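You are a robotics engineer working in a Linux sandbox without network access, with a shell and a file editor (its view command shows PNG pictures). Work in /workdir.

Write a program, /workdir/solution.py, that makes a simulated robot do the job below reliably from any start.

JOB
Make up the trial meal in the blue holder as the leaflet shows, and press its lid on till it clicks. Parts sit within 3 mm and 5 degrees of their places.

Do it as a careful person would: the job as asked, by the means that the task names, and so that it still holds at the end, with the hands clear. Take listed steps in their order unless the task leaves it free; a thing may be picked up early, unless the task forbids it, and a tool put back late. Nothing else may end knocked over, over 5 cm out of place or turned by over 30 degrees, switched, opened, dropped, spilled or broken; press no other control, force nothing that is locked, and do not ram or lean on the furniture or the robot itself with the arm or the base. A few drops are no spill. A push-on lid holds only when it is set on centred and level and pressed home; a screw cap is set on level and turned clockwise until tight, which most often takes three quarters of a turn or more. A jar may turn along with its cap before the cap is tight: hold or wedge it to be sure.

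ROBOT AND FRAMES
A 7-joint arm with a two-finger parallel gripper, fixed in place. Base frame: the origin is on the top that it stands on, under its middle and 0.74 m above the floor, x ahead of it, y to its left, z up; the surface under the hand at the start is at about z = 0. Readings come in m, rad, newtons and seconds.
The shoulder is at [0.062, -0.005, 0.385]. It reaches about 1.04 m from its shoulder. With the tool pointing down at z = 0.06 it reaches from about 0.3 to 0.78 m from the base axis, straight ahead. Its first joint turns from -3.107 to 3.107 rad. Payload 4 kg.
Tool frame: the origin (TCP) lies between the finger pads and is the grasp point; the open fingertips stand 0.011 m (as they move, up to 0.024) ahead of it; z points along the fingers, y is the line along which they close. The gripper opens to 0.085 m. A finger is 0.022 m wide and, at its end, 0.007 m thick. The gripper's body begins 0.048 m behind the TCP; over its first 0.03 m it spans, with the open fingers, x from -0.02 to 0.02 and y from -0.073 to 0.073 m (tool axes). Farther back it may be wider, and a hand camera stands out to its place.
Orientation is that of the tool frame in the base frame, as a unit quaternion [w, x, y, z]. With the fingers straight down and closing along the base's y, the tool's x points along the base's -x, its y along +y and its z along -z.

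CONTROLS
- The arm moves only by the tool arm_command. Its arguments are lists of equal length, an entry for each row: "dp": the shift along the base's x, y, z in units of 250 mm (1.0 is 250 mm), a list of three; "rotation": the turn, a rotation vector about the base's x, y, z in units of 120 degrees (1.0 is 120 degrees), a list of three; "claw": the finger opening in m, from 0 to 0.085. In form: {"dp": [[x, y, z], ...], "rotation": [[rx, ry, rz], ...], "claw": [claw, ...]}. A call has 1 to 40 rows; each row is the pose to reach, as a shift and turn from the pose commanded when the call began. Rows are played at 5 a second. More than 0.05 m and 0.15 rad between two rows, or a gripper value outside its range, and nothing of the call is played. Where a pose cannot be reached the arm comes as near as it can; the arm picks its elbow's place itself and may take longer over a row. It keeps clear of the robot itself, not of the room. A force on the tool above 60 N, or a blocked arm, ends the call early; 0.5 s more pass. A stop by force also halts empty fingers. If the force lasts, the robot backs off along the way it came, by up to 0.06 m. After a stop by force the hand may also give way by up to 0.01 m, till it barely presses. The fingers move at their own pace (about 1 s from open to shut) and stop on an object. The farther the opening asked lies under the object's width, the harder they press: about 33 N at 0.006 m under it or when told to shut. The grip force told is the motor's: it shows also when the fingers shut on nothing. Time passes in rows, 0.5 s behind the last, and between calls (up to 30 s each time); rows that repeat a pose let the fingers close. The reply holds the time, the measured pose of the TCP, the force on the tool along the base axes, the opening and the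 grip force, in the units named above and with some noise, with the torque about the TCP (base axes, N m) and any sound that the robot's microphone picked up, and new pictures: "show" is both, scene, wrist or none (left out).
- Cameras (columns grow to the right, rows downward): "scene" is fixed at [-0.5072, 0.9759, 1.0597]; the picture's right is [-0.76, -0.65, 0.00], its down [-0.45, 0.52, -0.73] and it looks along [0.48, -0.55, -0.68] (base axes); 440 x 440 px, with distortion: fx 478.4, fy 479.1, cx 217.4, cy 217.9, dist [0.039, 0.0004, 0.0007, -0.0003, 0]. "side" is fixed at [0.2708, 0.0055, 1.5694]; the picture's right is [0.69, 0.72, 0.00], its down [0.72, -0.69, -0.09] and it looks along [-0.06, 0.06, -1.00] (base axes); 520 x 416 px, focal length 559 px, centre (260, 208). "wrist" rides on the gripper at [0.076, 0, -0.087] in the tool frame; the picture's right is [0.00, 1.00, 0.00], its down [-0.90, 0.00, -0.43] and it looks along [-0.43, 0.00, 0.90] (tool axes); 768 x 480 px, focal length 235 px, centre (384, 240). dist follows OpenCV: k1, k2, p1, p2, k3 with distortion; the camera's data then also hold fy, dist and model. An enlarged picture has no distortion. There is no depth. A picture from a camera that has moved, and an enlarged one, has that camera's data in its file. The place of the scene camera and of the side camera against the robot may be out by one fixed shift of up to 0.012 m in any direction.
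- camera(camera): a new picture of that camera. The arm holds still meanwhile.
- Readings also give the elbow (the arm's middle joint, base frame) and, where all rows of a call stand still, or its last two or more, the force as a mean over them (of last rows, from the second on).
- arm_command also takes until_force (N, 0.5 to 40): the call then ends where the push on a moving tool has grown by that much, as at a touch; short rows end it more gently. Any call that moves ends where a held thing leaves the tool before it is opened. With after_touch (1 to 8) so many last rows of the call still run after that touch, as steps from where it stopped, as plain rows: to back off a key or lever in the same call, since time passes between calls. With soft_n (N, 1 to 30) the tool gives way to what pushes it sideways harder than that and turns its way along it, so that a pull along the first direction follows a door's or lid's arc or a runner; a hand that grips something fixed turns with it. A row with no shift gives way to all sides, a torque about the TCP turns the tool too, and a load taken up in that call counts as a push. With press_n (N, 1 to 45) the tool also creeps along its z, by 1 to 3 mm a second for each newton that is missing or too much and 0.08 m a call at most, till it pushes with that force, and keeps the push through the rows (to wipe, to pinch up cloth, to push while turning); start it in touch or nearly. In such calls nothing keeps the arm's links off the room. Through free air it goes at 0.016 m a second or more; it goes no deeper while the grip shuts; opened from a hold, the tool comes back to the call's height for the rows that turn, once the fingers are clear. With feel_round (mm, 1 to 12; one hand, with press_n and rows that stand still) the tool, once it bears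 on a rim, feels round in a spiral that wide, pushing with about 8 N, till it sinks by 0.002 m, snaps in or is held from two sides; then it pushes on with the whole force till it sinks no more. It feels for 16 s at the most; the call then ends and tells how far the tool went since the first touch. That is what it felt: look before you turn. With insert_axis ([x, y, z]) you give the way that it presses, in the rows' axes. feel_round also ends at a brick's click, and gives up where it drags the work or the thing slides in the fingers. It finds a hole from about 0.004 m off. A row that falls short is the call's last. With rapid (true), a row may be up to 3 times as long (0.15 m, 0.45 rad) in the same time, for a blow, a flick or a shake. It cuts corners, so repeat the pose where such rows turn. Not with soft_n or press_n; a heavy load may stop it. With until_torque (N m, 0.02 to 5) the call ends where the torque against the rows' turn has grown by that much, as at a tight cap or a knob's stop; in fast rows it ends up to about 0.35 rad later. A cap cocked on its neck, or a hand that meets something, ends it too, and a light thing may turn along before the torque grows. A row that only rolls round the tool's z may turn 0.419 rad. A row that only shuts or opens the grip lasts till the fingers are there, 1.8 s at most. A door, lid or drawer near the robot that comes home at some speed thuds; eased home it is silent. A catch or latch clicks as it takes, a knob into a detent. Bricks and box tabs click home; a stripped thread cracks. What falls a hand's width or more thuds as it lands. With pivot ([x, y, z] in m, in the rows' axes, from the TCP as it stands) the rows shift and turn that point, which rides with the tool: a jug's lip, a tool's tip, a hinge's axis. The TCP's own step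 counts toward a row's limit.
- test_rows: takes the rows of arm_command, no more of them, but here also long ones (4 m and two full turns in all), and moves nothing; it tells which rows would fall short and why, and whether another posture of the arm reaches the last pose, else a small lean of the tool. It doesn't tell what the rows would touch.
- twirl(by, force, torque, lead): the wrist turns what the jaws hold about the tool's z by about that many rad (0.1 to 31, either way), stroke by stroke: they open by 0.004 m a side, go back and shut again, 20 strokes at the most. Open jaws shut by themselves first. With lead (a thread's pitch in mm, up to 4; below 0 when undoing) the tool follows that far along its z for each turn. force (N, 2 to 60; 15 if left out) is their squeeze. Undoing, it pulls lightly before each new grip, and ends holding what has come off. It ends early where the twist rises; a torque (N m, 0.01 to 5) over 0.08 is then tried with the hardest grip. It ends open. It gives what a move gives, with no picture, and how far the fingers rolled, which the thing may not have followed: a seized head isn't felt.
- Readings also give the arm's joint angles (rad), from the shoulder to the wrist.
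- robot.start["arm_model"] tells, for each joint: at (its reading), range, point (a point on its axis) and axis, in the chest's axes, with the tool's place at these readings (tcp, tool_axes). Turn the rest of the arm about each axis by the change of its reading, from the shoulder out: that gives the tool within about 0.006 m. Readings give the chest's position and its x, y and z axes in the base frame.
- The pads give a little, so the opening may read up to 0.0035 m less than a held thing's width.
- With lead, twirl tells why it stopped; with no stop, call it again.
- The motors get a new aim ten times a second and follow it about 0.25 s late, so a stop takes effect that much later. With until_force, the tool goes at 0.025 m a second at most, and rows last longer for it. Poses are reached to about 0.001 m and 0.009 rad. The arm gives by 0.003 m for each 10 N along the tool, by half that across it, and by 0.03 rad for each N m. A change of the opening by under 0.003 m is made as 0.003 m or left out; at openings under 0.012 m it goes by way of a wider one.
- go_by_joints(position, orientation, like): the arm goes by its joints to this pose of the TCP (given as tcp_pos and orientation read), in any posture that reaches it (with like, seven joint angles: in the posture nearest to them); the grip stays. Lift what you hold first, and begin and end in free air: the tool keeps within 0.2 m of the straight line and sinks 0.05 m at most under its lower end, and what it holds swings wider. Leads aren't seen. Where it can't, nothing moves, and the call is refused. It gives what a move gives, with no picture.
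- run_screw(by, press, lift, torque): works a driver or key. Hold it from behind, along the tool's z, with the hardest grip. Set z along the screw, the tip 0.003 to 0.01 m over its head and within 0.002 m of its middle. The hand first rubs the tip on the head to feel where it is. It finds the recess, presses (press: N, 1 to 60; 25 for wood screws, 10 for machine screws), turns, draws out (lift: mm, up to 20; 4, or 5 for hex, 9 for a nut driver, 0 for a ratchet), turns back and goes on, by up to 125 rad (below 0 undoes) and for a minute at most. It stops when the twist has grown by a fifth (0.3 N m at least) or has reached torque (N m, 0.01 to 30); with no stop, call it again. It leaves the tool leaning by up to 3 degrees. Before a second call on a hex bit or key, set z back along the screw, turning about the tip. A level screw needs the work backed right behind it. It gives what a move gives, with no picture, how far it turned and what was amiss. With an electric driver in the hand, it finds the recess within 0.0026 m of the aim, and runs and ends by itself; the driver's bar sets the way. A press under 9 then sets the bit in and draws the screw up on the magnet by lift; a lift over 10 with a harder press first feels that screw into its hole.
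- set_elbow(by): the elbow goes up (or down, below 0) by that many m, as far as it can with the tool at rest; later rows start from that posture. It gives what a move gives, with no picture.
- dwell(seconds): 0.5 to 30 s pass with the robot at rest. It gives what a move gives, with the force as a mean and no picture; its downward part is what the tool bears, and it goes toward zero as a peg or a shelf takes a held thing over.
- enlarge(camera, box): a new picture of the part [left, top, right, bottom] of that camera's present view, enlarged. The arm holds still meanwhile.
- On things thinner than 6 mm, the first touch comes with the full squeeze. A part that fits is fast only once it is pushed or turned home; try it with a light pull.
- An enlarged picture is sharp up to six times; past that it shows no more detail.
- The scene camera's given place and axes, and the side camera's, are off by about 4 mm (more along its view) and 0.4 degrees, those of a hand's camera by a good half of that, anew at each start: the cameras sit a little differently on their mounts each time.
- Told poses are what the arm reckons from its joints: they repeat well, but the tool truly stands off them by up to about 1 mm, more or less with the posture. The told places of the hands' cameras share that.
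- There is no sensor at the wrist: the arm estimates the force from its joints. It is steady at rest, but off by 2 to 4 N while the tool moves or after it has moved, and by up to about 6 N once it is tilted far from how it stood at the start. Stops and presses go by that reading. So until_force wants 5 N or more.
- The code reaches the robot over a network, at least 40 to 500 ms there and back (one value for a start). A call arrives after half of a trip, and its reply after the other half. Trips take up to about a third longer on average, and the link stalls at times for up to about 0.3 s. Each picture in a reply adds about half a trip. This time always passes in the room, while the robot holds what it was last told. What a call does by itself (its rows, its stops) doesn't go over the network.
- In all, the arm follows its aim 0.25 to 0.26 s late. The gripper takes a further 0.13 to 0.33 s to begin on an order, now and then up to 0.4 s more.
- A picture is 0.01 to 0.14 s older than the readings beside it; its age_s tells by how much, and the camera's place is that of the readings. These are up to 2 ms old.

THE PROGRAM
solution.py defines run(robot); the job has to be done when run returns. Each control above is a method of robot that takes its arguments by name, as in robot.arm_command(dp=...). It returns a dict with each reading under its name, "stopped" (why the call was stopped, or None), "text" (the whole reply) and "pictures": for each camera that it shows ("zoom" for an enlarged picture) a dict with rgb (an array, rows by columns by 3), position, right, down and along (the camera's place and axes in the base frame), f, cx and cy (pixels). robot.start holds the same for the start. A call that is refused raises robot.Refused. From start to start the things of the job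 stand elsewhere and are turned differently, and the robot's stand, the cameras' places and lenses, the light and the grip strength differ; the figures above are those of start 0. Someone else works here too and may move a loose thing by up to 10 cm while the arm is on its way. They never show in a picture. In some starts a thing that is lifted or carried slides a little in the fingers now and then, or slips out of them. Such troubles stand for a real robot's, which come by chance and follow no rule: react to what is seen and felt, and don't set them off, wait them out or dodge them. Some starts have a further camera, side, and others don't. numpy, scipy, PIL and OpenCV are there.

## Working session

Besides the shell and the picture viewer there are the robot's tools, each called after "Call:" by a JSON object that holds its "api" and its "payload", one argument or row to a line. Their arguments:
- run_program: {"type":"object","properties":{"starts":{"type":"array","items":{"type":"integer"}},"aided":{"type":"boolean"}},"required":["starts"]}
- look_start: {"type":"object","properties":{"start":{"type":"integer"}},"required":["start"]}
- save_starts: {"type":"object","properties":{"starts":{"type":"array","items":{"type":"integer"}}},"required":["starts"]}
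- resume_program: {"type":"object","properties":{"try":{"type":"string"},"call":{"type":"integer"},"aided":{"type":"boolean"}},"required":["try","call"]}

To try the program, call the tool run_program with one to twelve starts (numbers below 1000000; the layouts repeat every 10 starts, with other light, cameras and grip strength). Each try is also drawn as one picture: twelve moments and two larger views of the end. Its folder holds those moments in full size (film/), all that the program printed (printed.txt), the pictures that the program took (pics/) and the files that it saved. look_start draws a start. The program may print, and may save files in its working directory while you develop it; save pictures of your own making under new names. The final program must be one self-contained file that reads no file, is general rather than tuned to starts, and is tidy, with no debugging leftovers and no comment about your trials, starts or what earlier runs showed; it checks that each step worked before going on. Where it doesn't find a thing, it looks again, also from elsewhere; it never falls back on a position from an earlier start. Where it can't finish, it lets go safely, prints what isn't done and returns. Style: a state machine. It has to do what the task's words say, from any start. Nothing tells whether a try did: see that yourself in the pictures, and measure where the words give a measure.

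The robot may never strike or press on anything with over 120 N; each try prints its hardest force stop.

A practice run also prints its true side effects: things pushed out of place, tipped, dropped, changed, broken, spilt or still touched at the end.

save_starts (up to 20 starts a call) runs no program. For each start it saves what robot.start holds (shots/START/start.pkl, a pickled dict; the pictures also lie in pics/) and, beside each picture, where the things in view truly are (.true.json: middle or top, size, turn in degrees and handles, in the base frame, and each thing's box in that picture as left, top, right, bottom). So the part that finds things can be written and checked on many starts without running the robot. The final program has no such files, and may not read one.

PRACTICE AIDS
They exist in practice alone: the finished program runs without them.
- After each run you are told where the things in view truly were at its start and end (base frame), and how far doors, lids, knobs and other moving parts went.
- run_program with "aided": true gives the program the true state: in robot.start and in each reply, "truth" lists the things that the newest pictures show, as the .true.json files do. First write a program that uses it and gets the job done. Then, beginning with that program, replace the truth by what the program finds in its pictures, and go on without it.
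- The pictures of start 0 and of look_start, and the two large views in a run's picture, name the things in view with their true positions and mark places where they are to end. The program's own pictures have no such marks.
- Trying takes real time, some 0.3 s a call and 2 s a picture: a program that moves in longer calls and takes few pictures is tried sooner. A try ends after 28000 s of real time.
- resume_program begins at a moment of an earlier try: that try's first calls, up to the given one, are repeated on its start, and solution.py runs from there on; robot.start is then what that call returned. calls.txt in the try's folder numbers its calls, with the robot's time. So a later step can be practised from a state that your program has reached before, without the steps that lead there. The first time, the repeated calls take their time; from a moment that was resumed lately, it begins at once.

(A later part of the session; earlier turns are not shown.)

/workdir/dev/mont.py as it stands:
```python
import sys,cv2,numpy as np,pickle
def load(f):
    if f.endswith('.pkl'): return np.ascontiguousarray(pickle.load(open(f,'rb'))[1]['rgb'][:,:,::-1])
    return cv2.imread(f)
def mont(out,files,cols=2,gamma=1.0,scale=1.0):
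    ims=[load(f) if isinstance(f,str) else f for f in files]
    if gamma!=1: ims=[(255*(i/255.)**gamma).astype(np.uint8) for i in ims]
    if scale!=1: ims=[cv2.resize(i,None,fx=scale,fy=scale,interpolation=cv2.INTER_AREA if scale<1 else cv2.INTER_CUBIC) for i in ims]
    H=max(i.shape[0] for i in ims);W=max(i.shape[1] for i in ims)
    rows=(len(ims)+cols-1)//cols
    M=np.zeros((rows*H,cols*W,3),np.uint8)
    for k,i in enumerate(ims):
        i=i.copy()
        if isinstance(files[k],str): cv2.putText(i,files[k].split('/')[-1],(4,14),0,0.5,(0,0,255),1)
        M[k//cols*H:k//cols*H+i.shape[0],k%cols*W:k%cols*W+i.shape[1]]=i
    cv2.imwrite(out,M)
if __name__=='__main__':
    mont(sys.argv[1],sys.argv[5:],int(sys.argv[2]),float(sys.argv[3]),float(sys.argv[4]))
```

```bash
cd /workdir; d=runs/008_start3; grep -v "^: " $d/printed.txt | sed 's/ rot \[[^]]*\]//; s/ q \[[^]]*\]//' | cut -c1-170 | head -150;  python3 dev/mont.py v/a.png 4 0.7 0.62 $d/held?.pkl $d/held1?.pkl $d/end.pkl
```

```text
jgo [0.3 0.4 0.2] True [ 1.03  0.61  0.    1.73 -0.    0.8   0.54] [1.025, 0.613, -0.005, 1.731, 0.007, 0.799, 0.543] err [-0.1 -0.2 -0.2] [-0.16  0.    0.32] dt 5.2 None
arc [0.362  0.616  0.1143] err mm [-0.2  0.3 -0.4] w 0.044 t 8.7
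at [0.362  0.616  0.0443] err mm [ 0.1 -0.1 -0.2] F [-0.2, 1.8, -0.8] w 0.044 0.0 t 10.4
at [0.362  0.616  0.0443] err mm [0.1 0.  0.1] F [-0.2, 1.9, -0.6] w 0.0301 28.2 t 12.6
  gripped meatball [0.362, 0.616, 0.025] [0.362 0.616 0.025] 0.0301 28.2
at [0.362  0.616  0.1143] err mm [-0.3  0.2  0.6] F [0.7, 0.7, -1.2] w 0.0301 29.4 t 14.3
arc [0.3978 0.3915 0.0933] err mm [0.1 0.1 0.2] w 0.0301 t 18.1
at [0.3978 0.3915 0.0633] err mm [ 0.3 -0.1  0. ] F [1.7, 0.1, 1.5] w 0.0301 29.3 t 20.0
at [0.3978 0.3915 0.0633] err mm [0.3 0.  0.1] F [1.5, 1.0, 1.2] w 0.0353 0.0 t 22.1
at [0.3978 0.3915 0.1133] err mm [ 0.2 -0.1  0.1] F [-1.1, 0.6, -1.6] w 0.0353 0.1 t 23.7
RESULT meatball -82.3 38 before (array([-0.2, -0.5, 44. ]), -83.0, 0) after (array([-0.2, -0.5, 19. ]), -89.0, 0)
arc [0.328  0.565  0.1143] err mm [-0.4  0.2  0. ] w 0.0443 t 26.8
at [0.328  0.565  0.0443] err mm [ 0.5 -0.5 -0.4] F [2.0, -0.5, 0.9] w 0.0443 0.1 t 28.5
at [0.328  0.565  0.0443] err mm [ 0.5 -0.4  0. ] F [2.0, -0.5, 1.4] w 0.0301 29.4 t 30.6
  gripped meatball [0.329, 0.565, 0.025] [0.328 0.565 0.025] 0.0301 29.4
at [0.328  0.565  0.1143] err mm [-0.2  0.2  0.2] F [1.4, -0.3, -1.3] w 0.0301 29.2 t 32.4
arc [0.3645 0.3901 0.0933] err mm [ 0.4 -0.1  0.1] w 0.0301 t 35.5
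at [0.3645 0.3901 0.0633] err mm [-0.3 -0.3 -0.1] F [0.9, -0.3, -0.7] w 0.0301 28.6 t 37.4
at [0.3645 0.3901 0.0633] err mm [-0.2 -0.3  0. ] F [-0.2, -0.3, 0.1] w 0.0357 0.1 t 39.5
at [0.3645 0.3901 0.1133] err mm [0.1 0.3 0.2] F [1.7, 1.4, -1.4] w 0.0357 0.1 t 41.0
RESULT meatball -49 38 before (array([ 0.6,  0.1, 44. ]), -170.0, 0) after (array([-0.4,  0.1, 19. ]), -164.0, 0)
arc [0.1636 0.7209 0.1041] err mm [-0.1  0.3 -0.4] w 0.0443 t 47.5
at [0.1636 0.7209 0.0341] err mm [-0.1  0.3 -0.5] F [-0.5, 0.0, -1.8] w 0.0443 0.1 t 49.2
at [0.1636 0.7209 0.0341] err mm [-0.1  0.2 -0.4] F [-0.5, 0.0, -1.4] w 0.0304 29.0 t 51.4
  gripped meatball [0.164, 0.724, 0.015] [0.164 0.724 0.015] 0.0304 29.0
at [0.1636 0.7209 0.1041] err mm [-0.1 -0.2 -0.2] F [1.3, 1.3, -2.2] w 0.0304 28.5 t 53.1
arc [0.3313 0.3887 0.0933] err mm [0.1 0.3 0.3] w 0.0304 t 59.4
at [0.3313 0.3887 0.0633] err mm [ 0.4 -0.1 -0.1] F [0.2, -0.5, 1.7] w 0.0304 28.8 t 61.3
at [0.3313 0.3887 0.0633] err mm [ 0.3 -0.1 -0.1] F [0.1, -0.5, 1.9] w 0.0347 0.0 t 63.5
at [0.3313 0.3887 0.1133] err mm [-0.1  0.5  0.1] F [0.6, -0.9, -1.7] w 0.0347 0.1 t 65.0
RESULT meatball -15.7 38 before (array([-0.7, -0.3, 44. ]), 78.0, 7) after (array([ 1.3,  1.6, 19. ]), 83.0, 0)
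arc [0.383  0.554  0.1143] err mm [-0.1 -0.4 -0.6] w 0.0437 t 67.6
at [0.383  0.554  0.0443] err mm [-0.6  0.3 -0.2] F [0.3, 1.1, 1.4] w 0.0437 0.1 t 69.4
at [0.383  0.554  0.0443] err mm [-0.5  0.3  0.2] F [0.3, 1.0, 1.7] w 0.0304 28.7 t 71.3
  gripped meatball [0.383, 0.554, 0.025] [0.383 0.554 0.025] 0.0304 28.7
at [0.383  0.554  0.1143] err mm [ 0.  -0.4  0.1] F [1.0, 0.9, 0.8] w 0.0304 29.3 t 73.0
arc [0.3964 0.4254 0.0933] err mm [-0.4 -0.2 -0.3] w 0.0304 t 75.5
at [0.3964 0.4254 0.0633] err mm [-0.2  0.3 -0.2] F [0.8, 0.2, 1.0] w 0.0304 29.1 t 77.4
at [0.3964 0.4254 0.0633] err mm [-0.1  0.4  0. ] F [0.9, 1.2, 1.4] w 0.0347 0.1 t 79.5
at [0.3964 0.4254 0.1133] err mm [ 0.2 -0.1  0. ] F [1.5, 1.8, -1.3] w 0.0347 0.3 t 81.0
RESULT meatball -82.3 4 before (array([ 0.4, -0.6, 44. ]), -113.0, 0) after (array([ 0.4, -0.6, 19. ]), -114.0, 0)
arc [0.5362 0.5191 0.1043] err mm [0.3 0.7 1.2] w 0.044 t 83.7
at [0.5362 0.5191 0.0343] err mm [ 0.2  0.3 -0.3] F [0.2, 1.2, -0.2] w 0.044 0.0 t 85.4
at [0.5362 0.5191 0.0343] err mm [ 0.2  0.2 -0.1] F [0.0, 0.6, 0.0] w 0.0301 28.9 t 87.6
  gripped meatball [0.537, 0.52, 0.015] [0.537 0.52  0.015] 0.0301 28.9
at [0.5362 0.5191 0.1043] err mm [-0.   0.2 -0.3] F [1.6, 1.2, -0.4] w 0.0301 29.0 t 89.3
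arc [0.3631 0.4241 0.0933] err mm [-0.2  0.2  0.1] w 0.0301 t 92.2
at [0.3631 0.4241 0.0633] err mm [-0.5 -0.1  0. ] F [0.6, 0.3, 1.1] w 0.0301 28.9 t 94.2
at [0.3631 0.4241 0.0633] err mm [-0.5 -0.1  0.1] F [0.7, 0.3, 1.3] w 0.0357 0.0 t 96.1
at [0.3631 0.4241 0.1133] err mm [ 0.1 -0.5  0.1] F [1.9, 2.0, -1.2] w 0.0357 0.0 t 97.6
RESULT meatball -49 4 before (array([ 0.1,  0.1, 44. ]), 98.0, 3) after (array([ 0.2,  1. , 19. ]), 92.0, 0)
arc [0.2719 0.7072 0.104 ] err mm [ 0.2 -0.  -0.3] w 0.0443 t 102.2
at [0.2719 0.7072 0.034 ] err mm [-0.2  0.2 -0.6] F [1.1, 0.4, -0.1] w 0.0443 0.0 t 103.9
at [0.2719 0.7072 0.034 ] err mm [-0.2  0.3 -0.2] F [1.1, 0.3, 0.3] w 0.0291 28.8 t 106.0
  gripped meatball [0.273, 0.711, 0.015] [0.273 0.711 0.015] 0.0291 28.8
at [0.2719 0.7072 0.104 ] err mm [ 0. -0.  0.] F [-0.2, 1.7, -0.2] w 0.0291 28.8 t 107.9
arc [0.3299 0.4227 0.0933] err mm [0.1 0.6 0.1] w 0.0291 t 112.2
at [0.3299 0.4227 0.0633] err mm [-0.1 -0.3  0. ] F [0.1, 2.0, -0.2] w 0.0291 28.6 t 114.2
at [0.3299 0.4227 0.0633] err mm [-0.1 -0.2  0.1] F [0.0, 1.9, 0.0] w 0.0347 0.1 t 116.4
at [0.3299 0.4227 0.1133] err mm [-0.6 -0.2  0.4] F [2.4, 1.3, -2.4] w 0.0347 0.1 t 117.9
RESULT meatball -15.7 4 before (array([-0.2, -0.3, 44. ]), -126.0, 10) after (array([-0.1,  0.7, 19. ]), -128.0, 0)
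arc [ 0.1644 -0.2249  0.1163] err mm [0.2 0.7 0.1] w 0.0437 t 130.7
at [ 0.1644 -0.2249  0.0463] err mm [ 0.1 -0.1  0. ] F [1.8, -1.2, 1.6] w 0.044 0.0 t 132.4
at [ 0.1644 -0.2249  0.0463] err mm [-0.   0.2 -0.1] F [1.5, -0.3, 2.5] w 0.0211 28.9 t 134.6
  gripped gravy [0.164, -0.224, 0.02] [ 0.164 -0.224  0.02 ] 0.0211 28.9
at [ 0.1644 -0.2249  0.1163] err mm [0.2 0.4 0.1] F [1.4, 0.6, -0.4] w 0.0208 29.2 t 136.3
arc [0.3947 0.4664 0.0937] err mm [-0.1 -0.1  0.1] w 0.0208 t 151.5
at [0.3947 0.4664 0.0637] err mm [ 0.4 -0.2  0.1] F [1.9, 0.5, -0.3] w 0.0208 28.9 t 153.4
at [0.3947 0.4664 0.0637] err mm [ 0.5 -0.3  0.2] F [1.8, 0.3, 0.0] w 0.0357 0.1 t 155.6
at [0.3947 0.4664 0.1137] err mm [-0.4  0.   0.4] F [1.7, 2.2, -1.5] w 0.0357 0.1 t 157.1
RESULT gravy -82.3 -36 before (array([-0.3,  0.4, 38. ]), -38.0, 3) after (array([-7.3,  0.7, 10. ]), -39.0, 0)
arc [ 0.408  -0.165   0.1063] err mm [0.2 0.1 0.6] w 0.0443 t 166.6
at [ 0.408  -0.165   0.0363] err mm [-0.2  0.7  0. ] F [0.4, 0.6, 0.9] w 0.0443 0.1 t 168.3
at [ 0.408  -0.165   0.0363] err mm [ 0.1 -0.1  0.7] F [1.2, 0.4, 1.7] w 0.0229 29.1 t 170.4
  gripped gravy [0.408, -0.166, 0.01] [ 0.408 -0.165  0.01 ] 0.0229 29.1
at [ 0.408  -0.165   0.1063] err mm [-0.3  0.7  0.4] F [1.7, 0.9, -2.0] w 0.0229 28.8 t 172.2
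arc [0.3614 0.464  0.0933] err mm [-0.3 -0.4 -0.3] w 0.0229 t 181.4
at [0.3614 0.464  0.0633] err mm [ 0.2 -0.3  0. ] F [2.2, 2.5, 1.0] w 0.0229 28.9 t 183.3
at [0.3614 0.464  0.0633] err mm [-0.3 -0.4  0.4] F [0.8, 1.1, 1.8] w 0.0353 0.1 t 185.5
at [0.3614 0.464  0.1133] err mm [-0.5 -0.1  0.1] F [1.4, 0.6, -0.4] w 0.0353 0.0 t 187.0
RESULT gravy -49 -36 before (array([-0.5,  0. , 36. ]), -13.0, 1) after (array([-0.7, -3. , 20. ]), -4.0, 43)
arc [ 0.46   -0.281   0.1063] err mm [-0.4 -0.6  0. ] w 0.0443 t 196.2
at [ 0.46   -0.281   0.0363] err mm [-0.5 -0.2 -0.1] F [-1.0, 1.1, 0.5] w 0.0443 0.1 t 198.0
at [ 0.46   -0.281   0.0363] err mm [-0.4 -0.3  0.5] F [-1.2, 0.9, 1.3] w 0.0229 28.6 t 200.1
  gripped gravy [0.46, -0.281, 0.01] [ 0.46  -0.281  0.01 ] 0.0229 28.6
at [ 0.46   -0.281   0.1063] err mm [-0.2  0.5  0.6] F [2.7, 0.9, -2.8] w 0.0229 28.3 t 201.8
arc [0.3282 0.4626 0.0933] err mm [-0.1  0.4  0. ] w 0.0223 t 211.2
at [0.3282 0.4626 0.0633] err mm [-0.1 -0.2  0. ] F [-1.7, 1.9, 2.2] w 0.0223 28.3 t 213.1
at [0.3282 0.4626 0.0633] err mm [-0.1 -0.1  0.1] F [-1.7, 2.0, 2.3] w 0.0353 0.0 t 215.2
at [0.3282 0.4626 0.1133] err mm [ 0.2 -0.  -0.2] F [0.2, -1.5, -1.8] w 0.0353 0.0 t 216.8
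RESULT gravy -15.7 -36 before (array([ 0.2, -0.4, 34. ]), 7.0, 0) after (array([ 0. , -3.4, 20. ]), 7.0, 39)
arc [ 0.2343 -0.1592  0.1183] err mm [-0.1  0.5  0.5] w 0.0605 t 229.1
at [ 0.2343 -0.1592  0.0483] err mm [ 0.1  0.4 -0.2] F [2.0, 1.9, 0.6] w 0.0605 0.2 t 230.8
at [ 0.2343 -0.1592  0.0483] err mm [0.2 0.5 1.4] F [2.8, 1.9, 3.4] w 0.0375 24.6 t 233.0
  gripped rice [0.233, -0.158, 0.022] [ 0.233 -0.158  0.022] 0.0375 24.6
at [ 0.2343 -0.1592  0.1183] err mm [-0.1  0.3  0.2] F [3.1, 0.3, -1.9] w 0.0372 25.0 t 234.7
arc [0.2842 0.3993 0.0923] err mm [-0.3 -0.2  0.5] w 0.0372 t 245.5
at [0.2842 0.3993 0.0623] err mm [0.2 2.2 9.8] F [-2.0, -2.3, 18.6] w 0.0372 24.8 t 247.4
at [0.2842 0.3993 0.0623] err mm [ 0.6  2.6 10.4] F [2.0, -0.7, -1.1] w 0.0515 0.1 t 250.4
at [0.2842 0.3993 0.1123] err mm [0.1 0.1 0.1] F [0.5, 0.1, -0.7] w 0.0515 0.1 t 251.9
RESULT rice 31 27.2 before (array([-0.9, -2.4, 45. ]), -11.0, 2) after (array([35.2,  0.1, 24. ]), -85.0, 90)
arc [ 0.052  -0.2507  0.1184] err mm [0.5 0.1 0.2] w 0.0605 t 265.6
at [ 0.052  -0.2507  0.0484] err mm [0.2 0.8 0.3] F [0.5, 0.8, 2.4] w 0.0605 0.0 t 267.3
at [ 0.052  -0.2507  0.0484] err mm [ 0.3 -0.1  1.4] F [-0.2, 0.5, 5.5] w 0.0381 24.7 t 270.1
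  gripped rice [0.052, -0.25, 0.022] [ 0.052 -0.25   0.022] 0.0381 24.7
at [ 0.052  -0.2507  0.1184] err mm [ 0.1 -0.2  0.3] F [1.2, 0.8, -2.1] w 0.0381 24.8 t 271.8
arc [0.2819 0.4526 0.0918] err mm [-0.2  0.   0.3] w 0.0381 t 288.1
at [0.2819 0.4526 0.0618] err mm [-0.3  0.3  0.3] F [-0.1, -0.2, -1.9] w 0.0381 24.5 t 289.9
at [0.2819 0.4526 0.0618] err mm [-0.3  0.3  0.4] F [0.0, -0.2, -1.6] w 0.0508 0.1 t 292.1
at [0.2819 0.4526 0.1118] err mm [0.  0.2 0.2] F [0.4, -0.1, -1.1] w 0.0508 0.1 t 293.6
RESULT rice 31 -27.2 before (array([-0.1, -0.1, 34. ]), -173.0, 1) after (array([-0.1, -0.1, 33. ]), -172.0, 0)
arc [0.364  0.157  0.1071] err mm [-0.5  0.3  0.3] w 0.0459 t 298.3
at [0.364  0.157  0.0371] err mm [ 0.   0.2 -0. ] F [0.9, 2.4, 1.4] w 0.0459 0.1 t 300.1
at [0.364  0.157  0.0371] err mm [-0.1  0.2  0.3] F [0.5, 2.5, 2.6] w 0.0267 28.7 t 302.4
  gripped pea [0.364, 0.157, 0.011] [0.364 0.157 0.011] 0.0267 28.7
at [0.364  0.157  0.1071] err mm [-0.5  0.   0.5] F [0.9, 0.2, -2.6] w 0.0264 28.2 t 304.2
arc [0.2356 0.3864 0.0931] err mm [-0.2 -0.1  0.6] w 0.0264 t 308.1
at [0.2356 0.3864 0.0631] err mm [-0.4  1.2 11.8] F [-2.2, -1.8, 26.2] w 0.0267 29.1 t 310.0
at [0.2356 0.3864 0.0631] err mm [-0.4  1.5 14.7] F [2.0, 0.1, -1.1] w 0.0375 0.1 t 313.3
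at [0.2356 0.3864 0.1131] err mm [-0.4  0.2  0.2] F [1.8, 1.7, -1.9] w 0.0375 0.0 t 314.9
RESULT pea 80 36.3 before (array([-0.5, -1.6, 50. ]), -142.0, 5) after (array([38.5, -3.2, 15. ]), -11.0, 180)
arc [0.236  0.238  0.1151] err mm [-0.  -0.2  0.8] w 0.0465 t 317.4
at [0.236  0.238  0.0451] err mm [-0.4  0.  -0.2] F [1.0, 1.2, 0.0] w 0.0465 0.1 t 319.2
at [0.236  0.238  0.0451] err mm [-0.3  0.   0.8] F [1.0, 0.6, 1.2] w 0.0264 28.5 t 321.4
  gripped pea [0.236, 0.238, 0.019] [0.236 0.238 0.019] 0.0264 28.5
at [0.236  0.238  0.1151] err mm [-0.9 -0.1  0.5] F [1.4, 2.5, -0.3] w 0.026 29.2 t 323.1
arc [0.2326 0.4589 0.0931] err mm [-0.3 -0.1  0.1] w 0.026 t 326.7
at [0.2326 0.4589 0.0631] err mm [0.  0.2 0.5] F [0.8, 2.7, 0.6] w 0.026 28.9 t 328.6
at [0.2326 0.4589 0.0631] err mm [0.  0.2 0.4] F [0.8, 2.7, 0.7] w 0.0369 0.1 t 330.8
at [0.2326 0.4589 0.1131] err mm [0.2 0.3 0.1] F [-1.0, 1.7, -0.2] w 0.0369 0.1 t 332.3
RESULT pea 80 -36.3 before (array([-0.5, -0.1, 37. ]), 37.0, 0) after (array([-4.5, -0.9, 15. ]), 41.0, 0)
arc [0.314 0.35  0.17 ] err mm [-0.1 -0.1  0.6] w 0.0369 t 335.2
```

View /workdir/v/a.png

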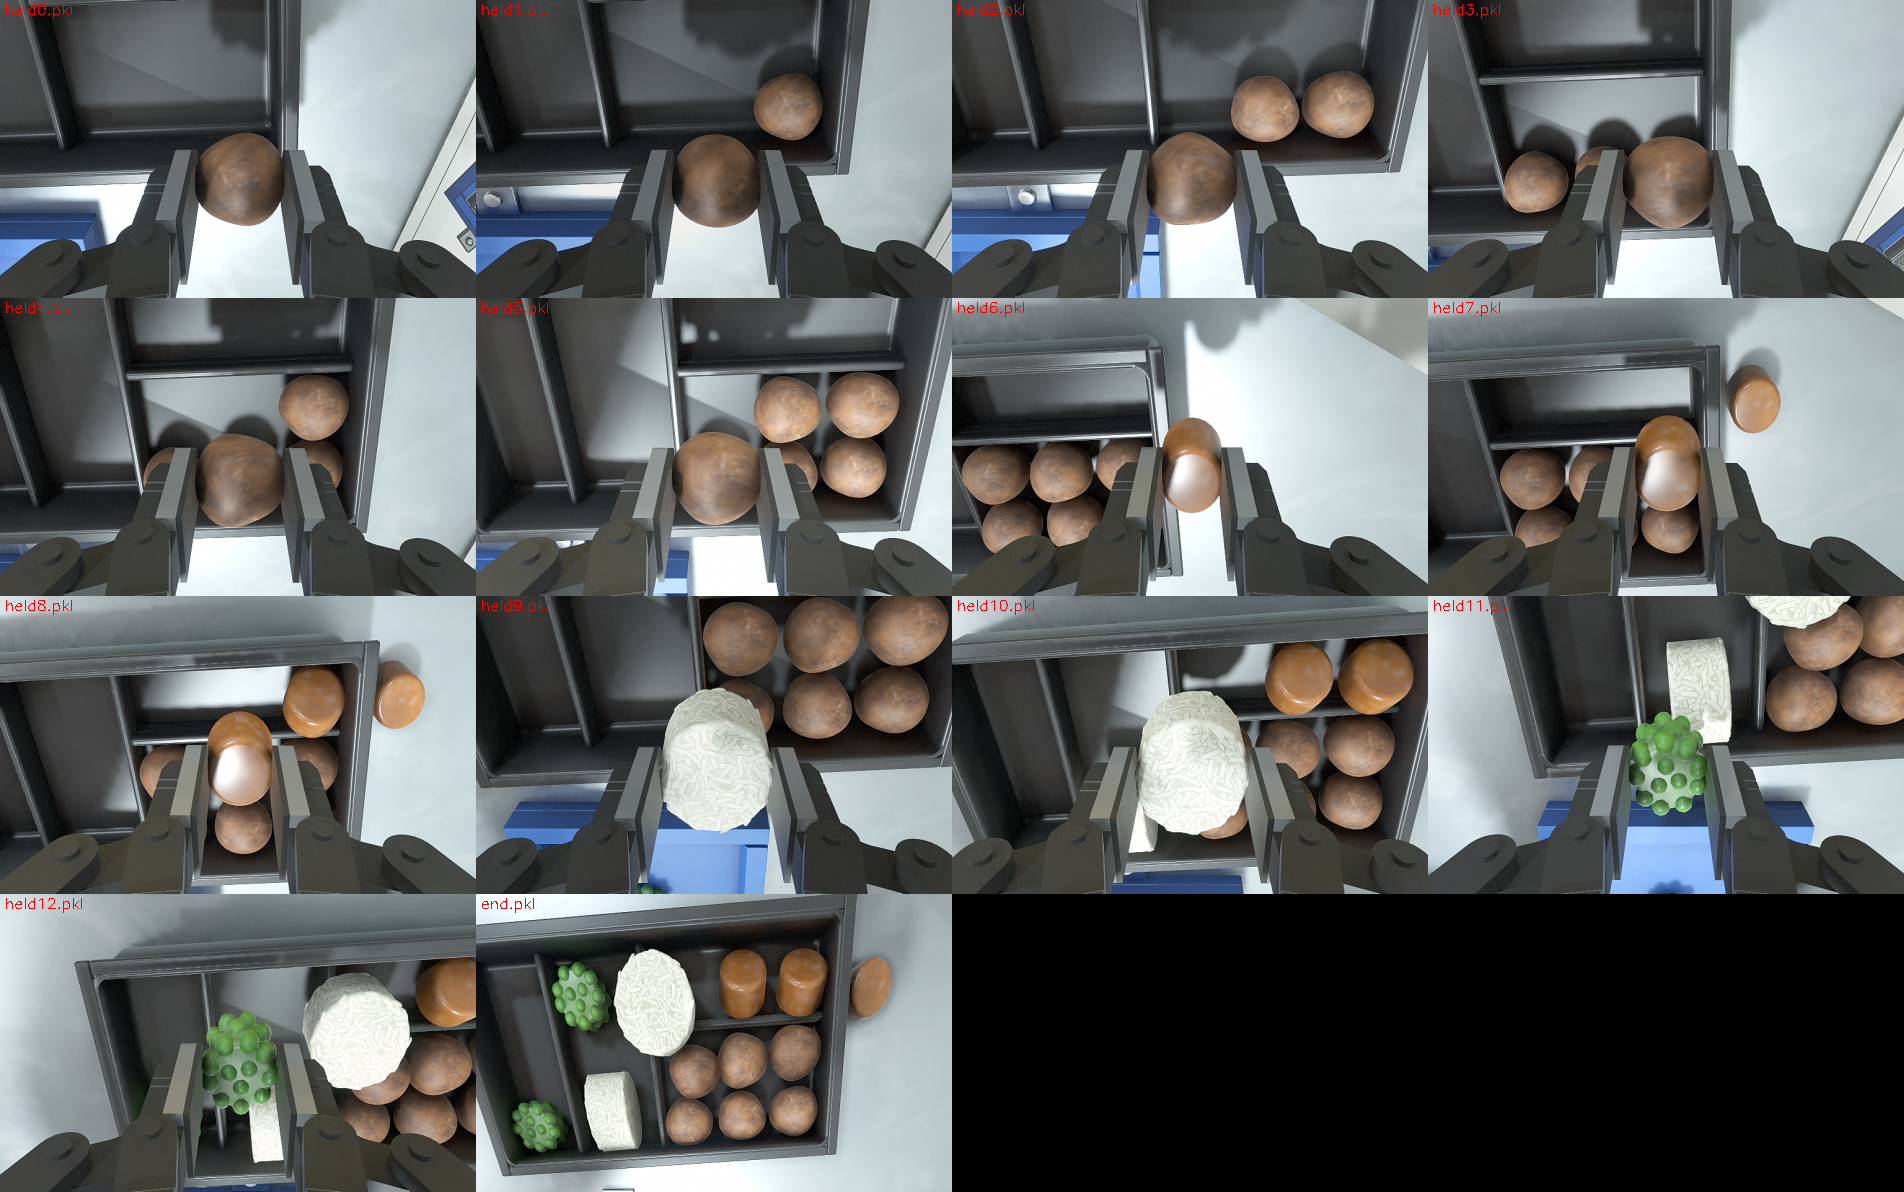

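```bash
cd /workdir; ls; ls dev runs; cat dev/explib.py; cat dev/geo.py; cat dev/mont.py
```

```text
dev
pics
runs
shots
solution.py
start0
v
dev:
explib.py
geo.py
m1.py
m2.py
mont.py
top.py

runs:
002_start3
003_start0
004_start3
005_start4
006_start3
007_start3
008_start3
import numpy as np, cv2, pickle
from scipy.spatial.transform import Rotation as Rot
def quat2R(q): return Rot.from_quat([q[1],q[2],q[3],q[0]]).as_matrix()
def down(yaw, tilt=0.0):
    # camera side points to -(cos yaw, sin yaw); tilt>0 swings the fingers forward
    return Rot.from_euler('z',yaw).as_matrix() @ Rot.from_euler('y',-tilt).as_matrix() @ np.diag([-1.,1,-1])
class Arm:
    def __init__(s,robot):
        s.r=robot; s.last=robot.start; s.p=np.array(s.last['tcp_pos']); s.R=quat2R(s.last['orientation']); s.claw=0.085; s.log=[]
    def go(s,p=None,R=None,claw=None,step=0.04,rstep=0.13,hold=1,**kw):
        p=s.p if p is None else np.array(p,float); R=s.R if R is None else R
        if claw is not None: s.claw=claw
        while True:
            d=p-s.p; rv=Rot.from_matrix(R@s.R.T).as_rotvec()
            n=int(max(1,np.ceil(np.linalg.norm(d)/step),np.ceil(np.linalg.norm(rv)/rstep)))
            m=min(n,40-hold)
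            fr=[(i+1)/n for i in range(m)]+([1.0]*hold if m==n else [])
            o=s.r.arm_command(dp=[(d*f/0.25).tolist() for f in fr],rotation=[(rv*f/np.radians(120)).tolist() for f in fr],claw=[s.claw]*len(fr),**kw)
            s.last=o
            if o['stopped']:
                s.p=np.array(o['tcp_pos']); s.R=quat2R(o['orientation']); print('STOP',o['text']); return o
            s.p=s.p+d*fr[-1]; s.R=Rot.from_rotvec(rv*fr[-1]).as_matrix()@s.R
            if m==n: break
        err=np.array(o['tcp_pos'])-s.p
        print('at',np.round(s.p,4),'err mm',np.round(err*1000,1),'rot',np.round(np.degrees(Rot.from_matrix(quat2R(o['orientation'])@s.R.T).as_rotvec()),2),'q',o['joint angles'],'F',o['wrist_force'],'w',o['gripper_width'],o['grip_force'],'t',o['time_s'])
        return o
    def snap(s,name,cam='wrist',box=None):
        o=s.r.camera(camera=cam) if box is None else s.r.enlarge(camera=cam,box=box)
        p=list(o['pictures'].values())[0]
        s.log.append((name,p,{k:v for k,v in o.items() if k!='pictures'}))
        pickle.dump(s.log[-1],open(name+'.pkl','wb'))
        return p
def project(c,P):
    d=np.atleast_2d(P)-c['position']; z=d@c['along']
    return np.stack([c['cx']+c['f']*(d@c['right'])/z,c['cy']+c['f']*(d@c['down'])/z],1)
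def wcam(p,R):
    return dict(position=p+R@np.array([0.076,0,-0.087]),right=R@np.array([0,1.,0]),down=R@np.array([-0.9027,0,-0.4302]),along=R@np.array([-0.4302,0,0.9027]),f=235.2,cx=384.,cy=240.)
def zbox(c,ctr,r):
    ctr=np.array(ctr); r=np.array(r)*np.ones(3)
    P=np.array([ctr+r*np.array([i,j,k]) for i in(-1,1) for j in (-1,1) for k in (-1,1)])
    u=project(c,P); lo=u.min(0); hi=u.max(0); W,H=(768,480) if 'rgb' not in c else c['rgb'].shape[1::-1]
    return [int(max(0,lo[0])),int(max(0,lo[1])),int(min(W,hi[0])),int(min(H,hi[1]))]
def zoom(a,name,ctr,r):
    return a.snap(name,box=zbox(wcam(a.p,a.R),ctr,r))
class Kin:
    def __init__(s,start):
        m=start['arm_model']; s.q0=np.array(m['at']); s.lim=np.array(m['range'])
        C=np.array(start['chest axes']).T; o=np.array(start['chest position'])
        s.pt=np.array(m['point'])@C.T+o; s.ax=np.array(m['axis'])@C.T; s.ax/=np.linalg.norm(s.ax,axis=1)[:,None]
        s.tcp=np.array(start['tcp_pos']); s.R0=quat2R(start['orientation'])
    def fk(s,q):
        R=np.eye(3);t=np.zeros(3);P=[];A=[]
        for i in range(7):
            P.append(R@s.pt[i]+t);A.append(R@s.ax[i])
            r=Rot.from_rotvec(s.ax[i]*(q[i]-s.q0[i])).as_matrix()
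            t=t+R@(s.pt[i]-r@s.pt[i]);R=R@r
        return R@s.tcp+t,R@s.R0,np.array(P),np.array(A)
    def ik(s,p,R):
        w=p-R[:,2]*0.3095-s.pt[1]*[1,0,1]
        q=np.array([np.arctan2(w[1],w[0]),0.6,0,1.5,0,1.0,0.])
        _,R1,_,_=s.fk(q); d=R1.T@R; q[6]=-np.arctan2(d[1,0],d[0,0])
        for it in range(60):
            p1,R1,P,A=s.fk(q)
            e=np.r_[p-p1,Rot.from_matrix(R@R1.T).as_rotvec()*0.3]
            if np.linalg.norm(e)<1e-4: break
            J=np.vstack([np.cross(A,p1-P).T,A.T*0.3]); J[:,2]=0
            dq=J.T@np.linalg.solve(J@J.T+1e-4*np.eye(6),e); q=q+dq*min(1,0.5/np.abs(dq).max())
        q=(q+np.pi)%(2*np.pi)-np.pi
        return q,np.linalg.norm(e)<1e-3 and np.all(q>s.lim[:,0]) and np.all(q<s.lim[:,1])
def R2quat(R):
    x,y,z,w=Rot.from_matrix(R).as_quat(); return [w,x,y,z]
def jgo(a,p,R):
    if not hasattr(a,'k'): a.k=Kin(a.r.start)
    p=np.array(p,float); q,ok=a.k.ik(p,R)
    t0=a.last['time_s']
    try: o=a.r.go_by_joints(position=p.tolist(),orientation=R2quat(R),like=q.tolist())
    except a.r.Refused as e:
        print('REFUSED',p,q.round(2),ok,e); return None
    a.last=o; a.p=p; a.R=R
    print('jgo',p,ok,q.round(2),o['joint angles'],'err',np.round((np.array(o['tcp_pos'])-p)*1000,1),np.round(np.degrees(Rot.from_matrix(quat2R(o['orientation'])@R.T).as_rotvec()),2),'dt',round(o['time_s']-t0,1),o['stopped'])
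    return o
def pose(h,t=0.0): return Rot.from_euler('z',h).as_matrix()@Rot.from_euler('y',t).as_matrix()@np.diag([1.,-1,-1])
def tip(w): return 0.024-0.05715+np.sqrt(0.05715**2-(w/2-0.006)**2)
def truth(a,name,near=None):
    T=[t for t in a.last['truth'] if name in t['name']]
    if near is None: return T
    return min(T,key=lambda t:np.linalg.norm(np.array(t['centre'])[:2]-np.array(near)[:2]))
def arc(a,p,h,t,h0=None):
    # cylindrical interpolation about the arm's axis
    ax=np.array([0.06,0,0]); p=np.array(p,float); p0=a.p.copy()
    az0=np.arctan2(p0[1],p0[0]-0.06); az1=np.arctan2(p[1],p[0]-0.06); r0=np.hypot(p0[1],p0[0]-0.06); r1=np.hypot(p[1],p[0]-0.06)
    h0=np.arctan2(a.R[0,1],-a.R[1,1]); t0=np.arcsin(-a.R[2,0])
    w=lambda x:(x+np.pi)%(2*np.pi)-np.pi
    g0=w(h0-az0); g1=w(h-az1)
    n=int(max(abs(az1-az0)*max(r0,r1)/0.025+abs(r1-r0)/0.03+abs(p[2]-p0[2])/0.03,abs(az1+g1-az0-g0)/0.12+abs(t-t0)/0.12))+1
    rows=[]
    for i in range(1,n+1):
        f=i/n; az=az0+f*(az1-az0); r=r0+f*(r1-r0)
        rows.append((np.array([0.06+r*np.cos(az),r*np.sin(az),p0[2]+f*(p[2]-p0[2])]),pose(az+g0+f*(g1-g0),t0+f*(t-t0))))
    rows.append(rows[-1])
    for k in range(0,len(rows),20):
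        ch=rows[k:k+20]
        o=a.r.arm_command(dp=[((q-a.p)/0.25).tolist() for q,_ in ch],rotation=[(Rot.from_matrix(R@a.R.T).as_rotvec()/np.radians(120)).tolist() for _,R in ch],claw=[a.claw]*len(ch))
        a.p,a.R=ch[-1]; a.last=o
        if o['stopped']: print('STOP',o['text']); a.p=np.array(o['tcp_pos']); a.R=quat2R(o['orientation']); return
    err=np.array(o['tcp_pos'])-a.p
    print('arc',np.round(a.p,4),'err mm',np.round(err*1000,1),'q',o['joint angles'],'w',o['gripper_width'],'t',o['time_s'])
import numpy as np,pickle,cv2
def L(f): return pickle.load(open(f,'rb'))[1]
def ray(c,u,v):
    d=c['along']+c['right']*(u-c['cx'])/c['f']+c['down']*(v-c['cy'])/c['f']; return d/np.linalg.norm(d)
def tri(obs):
    A=np.zeros((3,3));b=np.zeros(3)
    for c,u,v in obs:
        d=ray(c,u,v);M=np.eye(3)-np.outer(d,d);A+=M;b+=M@c['position']
    P=np.linalg.solve(A,b)
    return P,[np.linalg.norm(np.cross(ray(c,u,v),P-c['position'])) for c,u,v in obs]
def proj(c,P):
    d=np.atleast_2d(P)-c['position']; z=d@c['along']
    return np.stack([c['cx']+c['f']*(d@c['right'])/z,c['cy']+c['f']*(d@c['down'])/z],-1)
def rect(c,O,ex,ey,w,h,res):
    xs=(np.arange(int(w/res))+0.5)*res-w/2; ys=(np.arange(int(h/res))+0.5)*res-h/2
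    P=np.array(O)+xs[None,:,None]*np.array(ex)-ys[:,None,None]*np.array(ey)
    u=proj(c,P.reshape(-1,3)).reshape(len(ys),len(xs),2).astype(np.float32)-0.5
    return cv2.remap(c['rgb'],u[...,0],u[...,1],cv2.INTER_CUBIC)
import sys,cv2,numpy as np,pickle
def load(f):
    if f.endswith('.pkl'): return np.ascontiguousarray(pickle.load(open(f,'rb'))[1]['rgb'][:,:,::-1])
    return cv2.imread(f)
def mont(out,files,cols=2,gamma=1.0,scale=1.0):
    ims=[load(f) if isinstance(f,str) else f for f in files]
    if gamma!=1: ims=[(255*(i/255.)**gamma).astype(np.uint8) for i in ims]
    if scale!=1: ims=[cv2.resize(i,None,fx=scale,fy=scale,interpolation=cv2.INTER_AREA if scale<1 else cv2.INTER_CUBIC) for i in ims]
    H=max(i.shape[0] for i in ims);W=max(i.shape[1] for i in ims)
    rows=(len(ims)+cols-1)//cols
    M=np.zeros((rows*H,cols*W,3),np.uint8)
    for k,i in enumerate(ims):
        i=i.copy()
        if isinstance(files[k],str): cv2.putText(i,files[k].split('/')[-1],(4,14),0,0.5,(0,0,255),1)
        M[k//cols*H:k//cols*H+i.shape[0],k%cols*W:k%cols*W+i.shape[1]]=i
    cv2.imwrite(out,M)
if __name__=='__main__':
    mont(sys.argv[1],sys.argv[5:],int(sys.argv[2]),float(sys.argv[3]),float(sys.argv[4]))
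```

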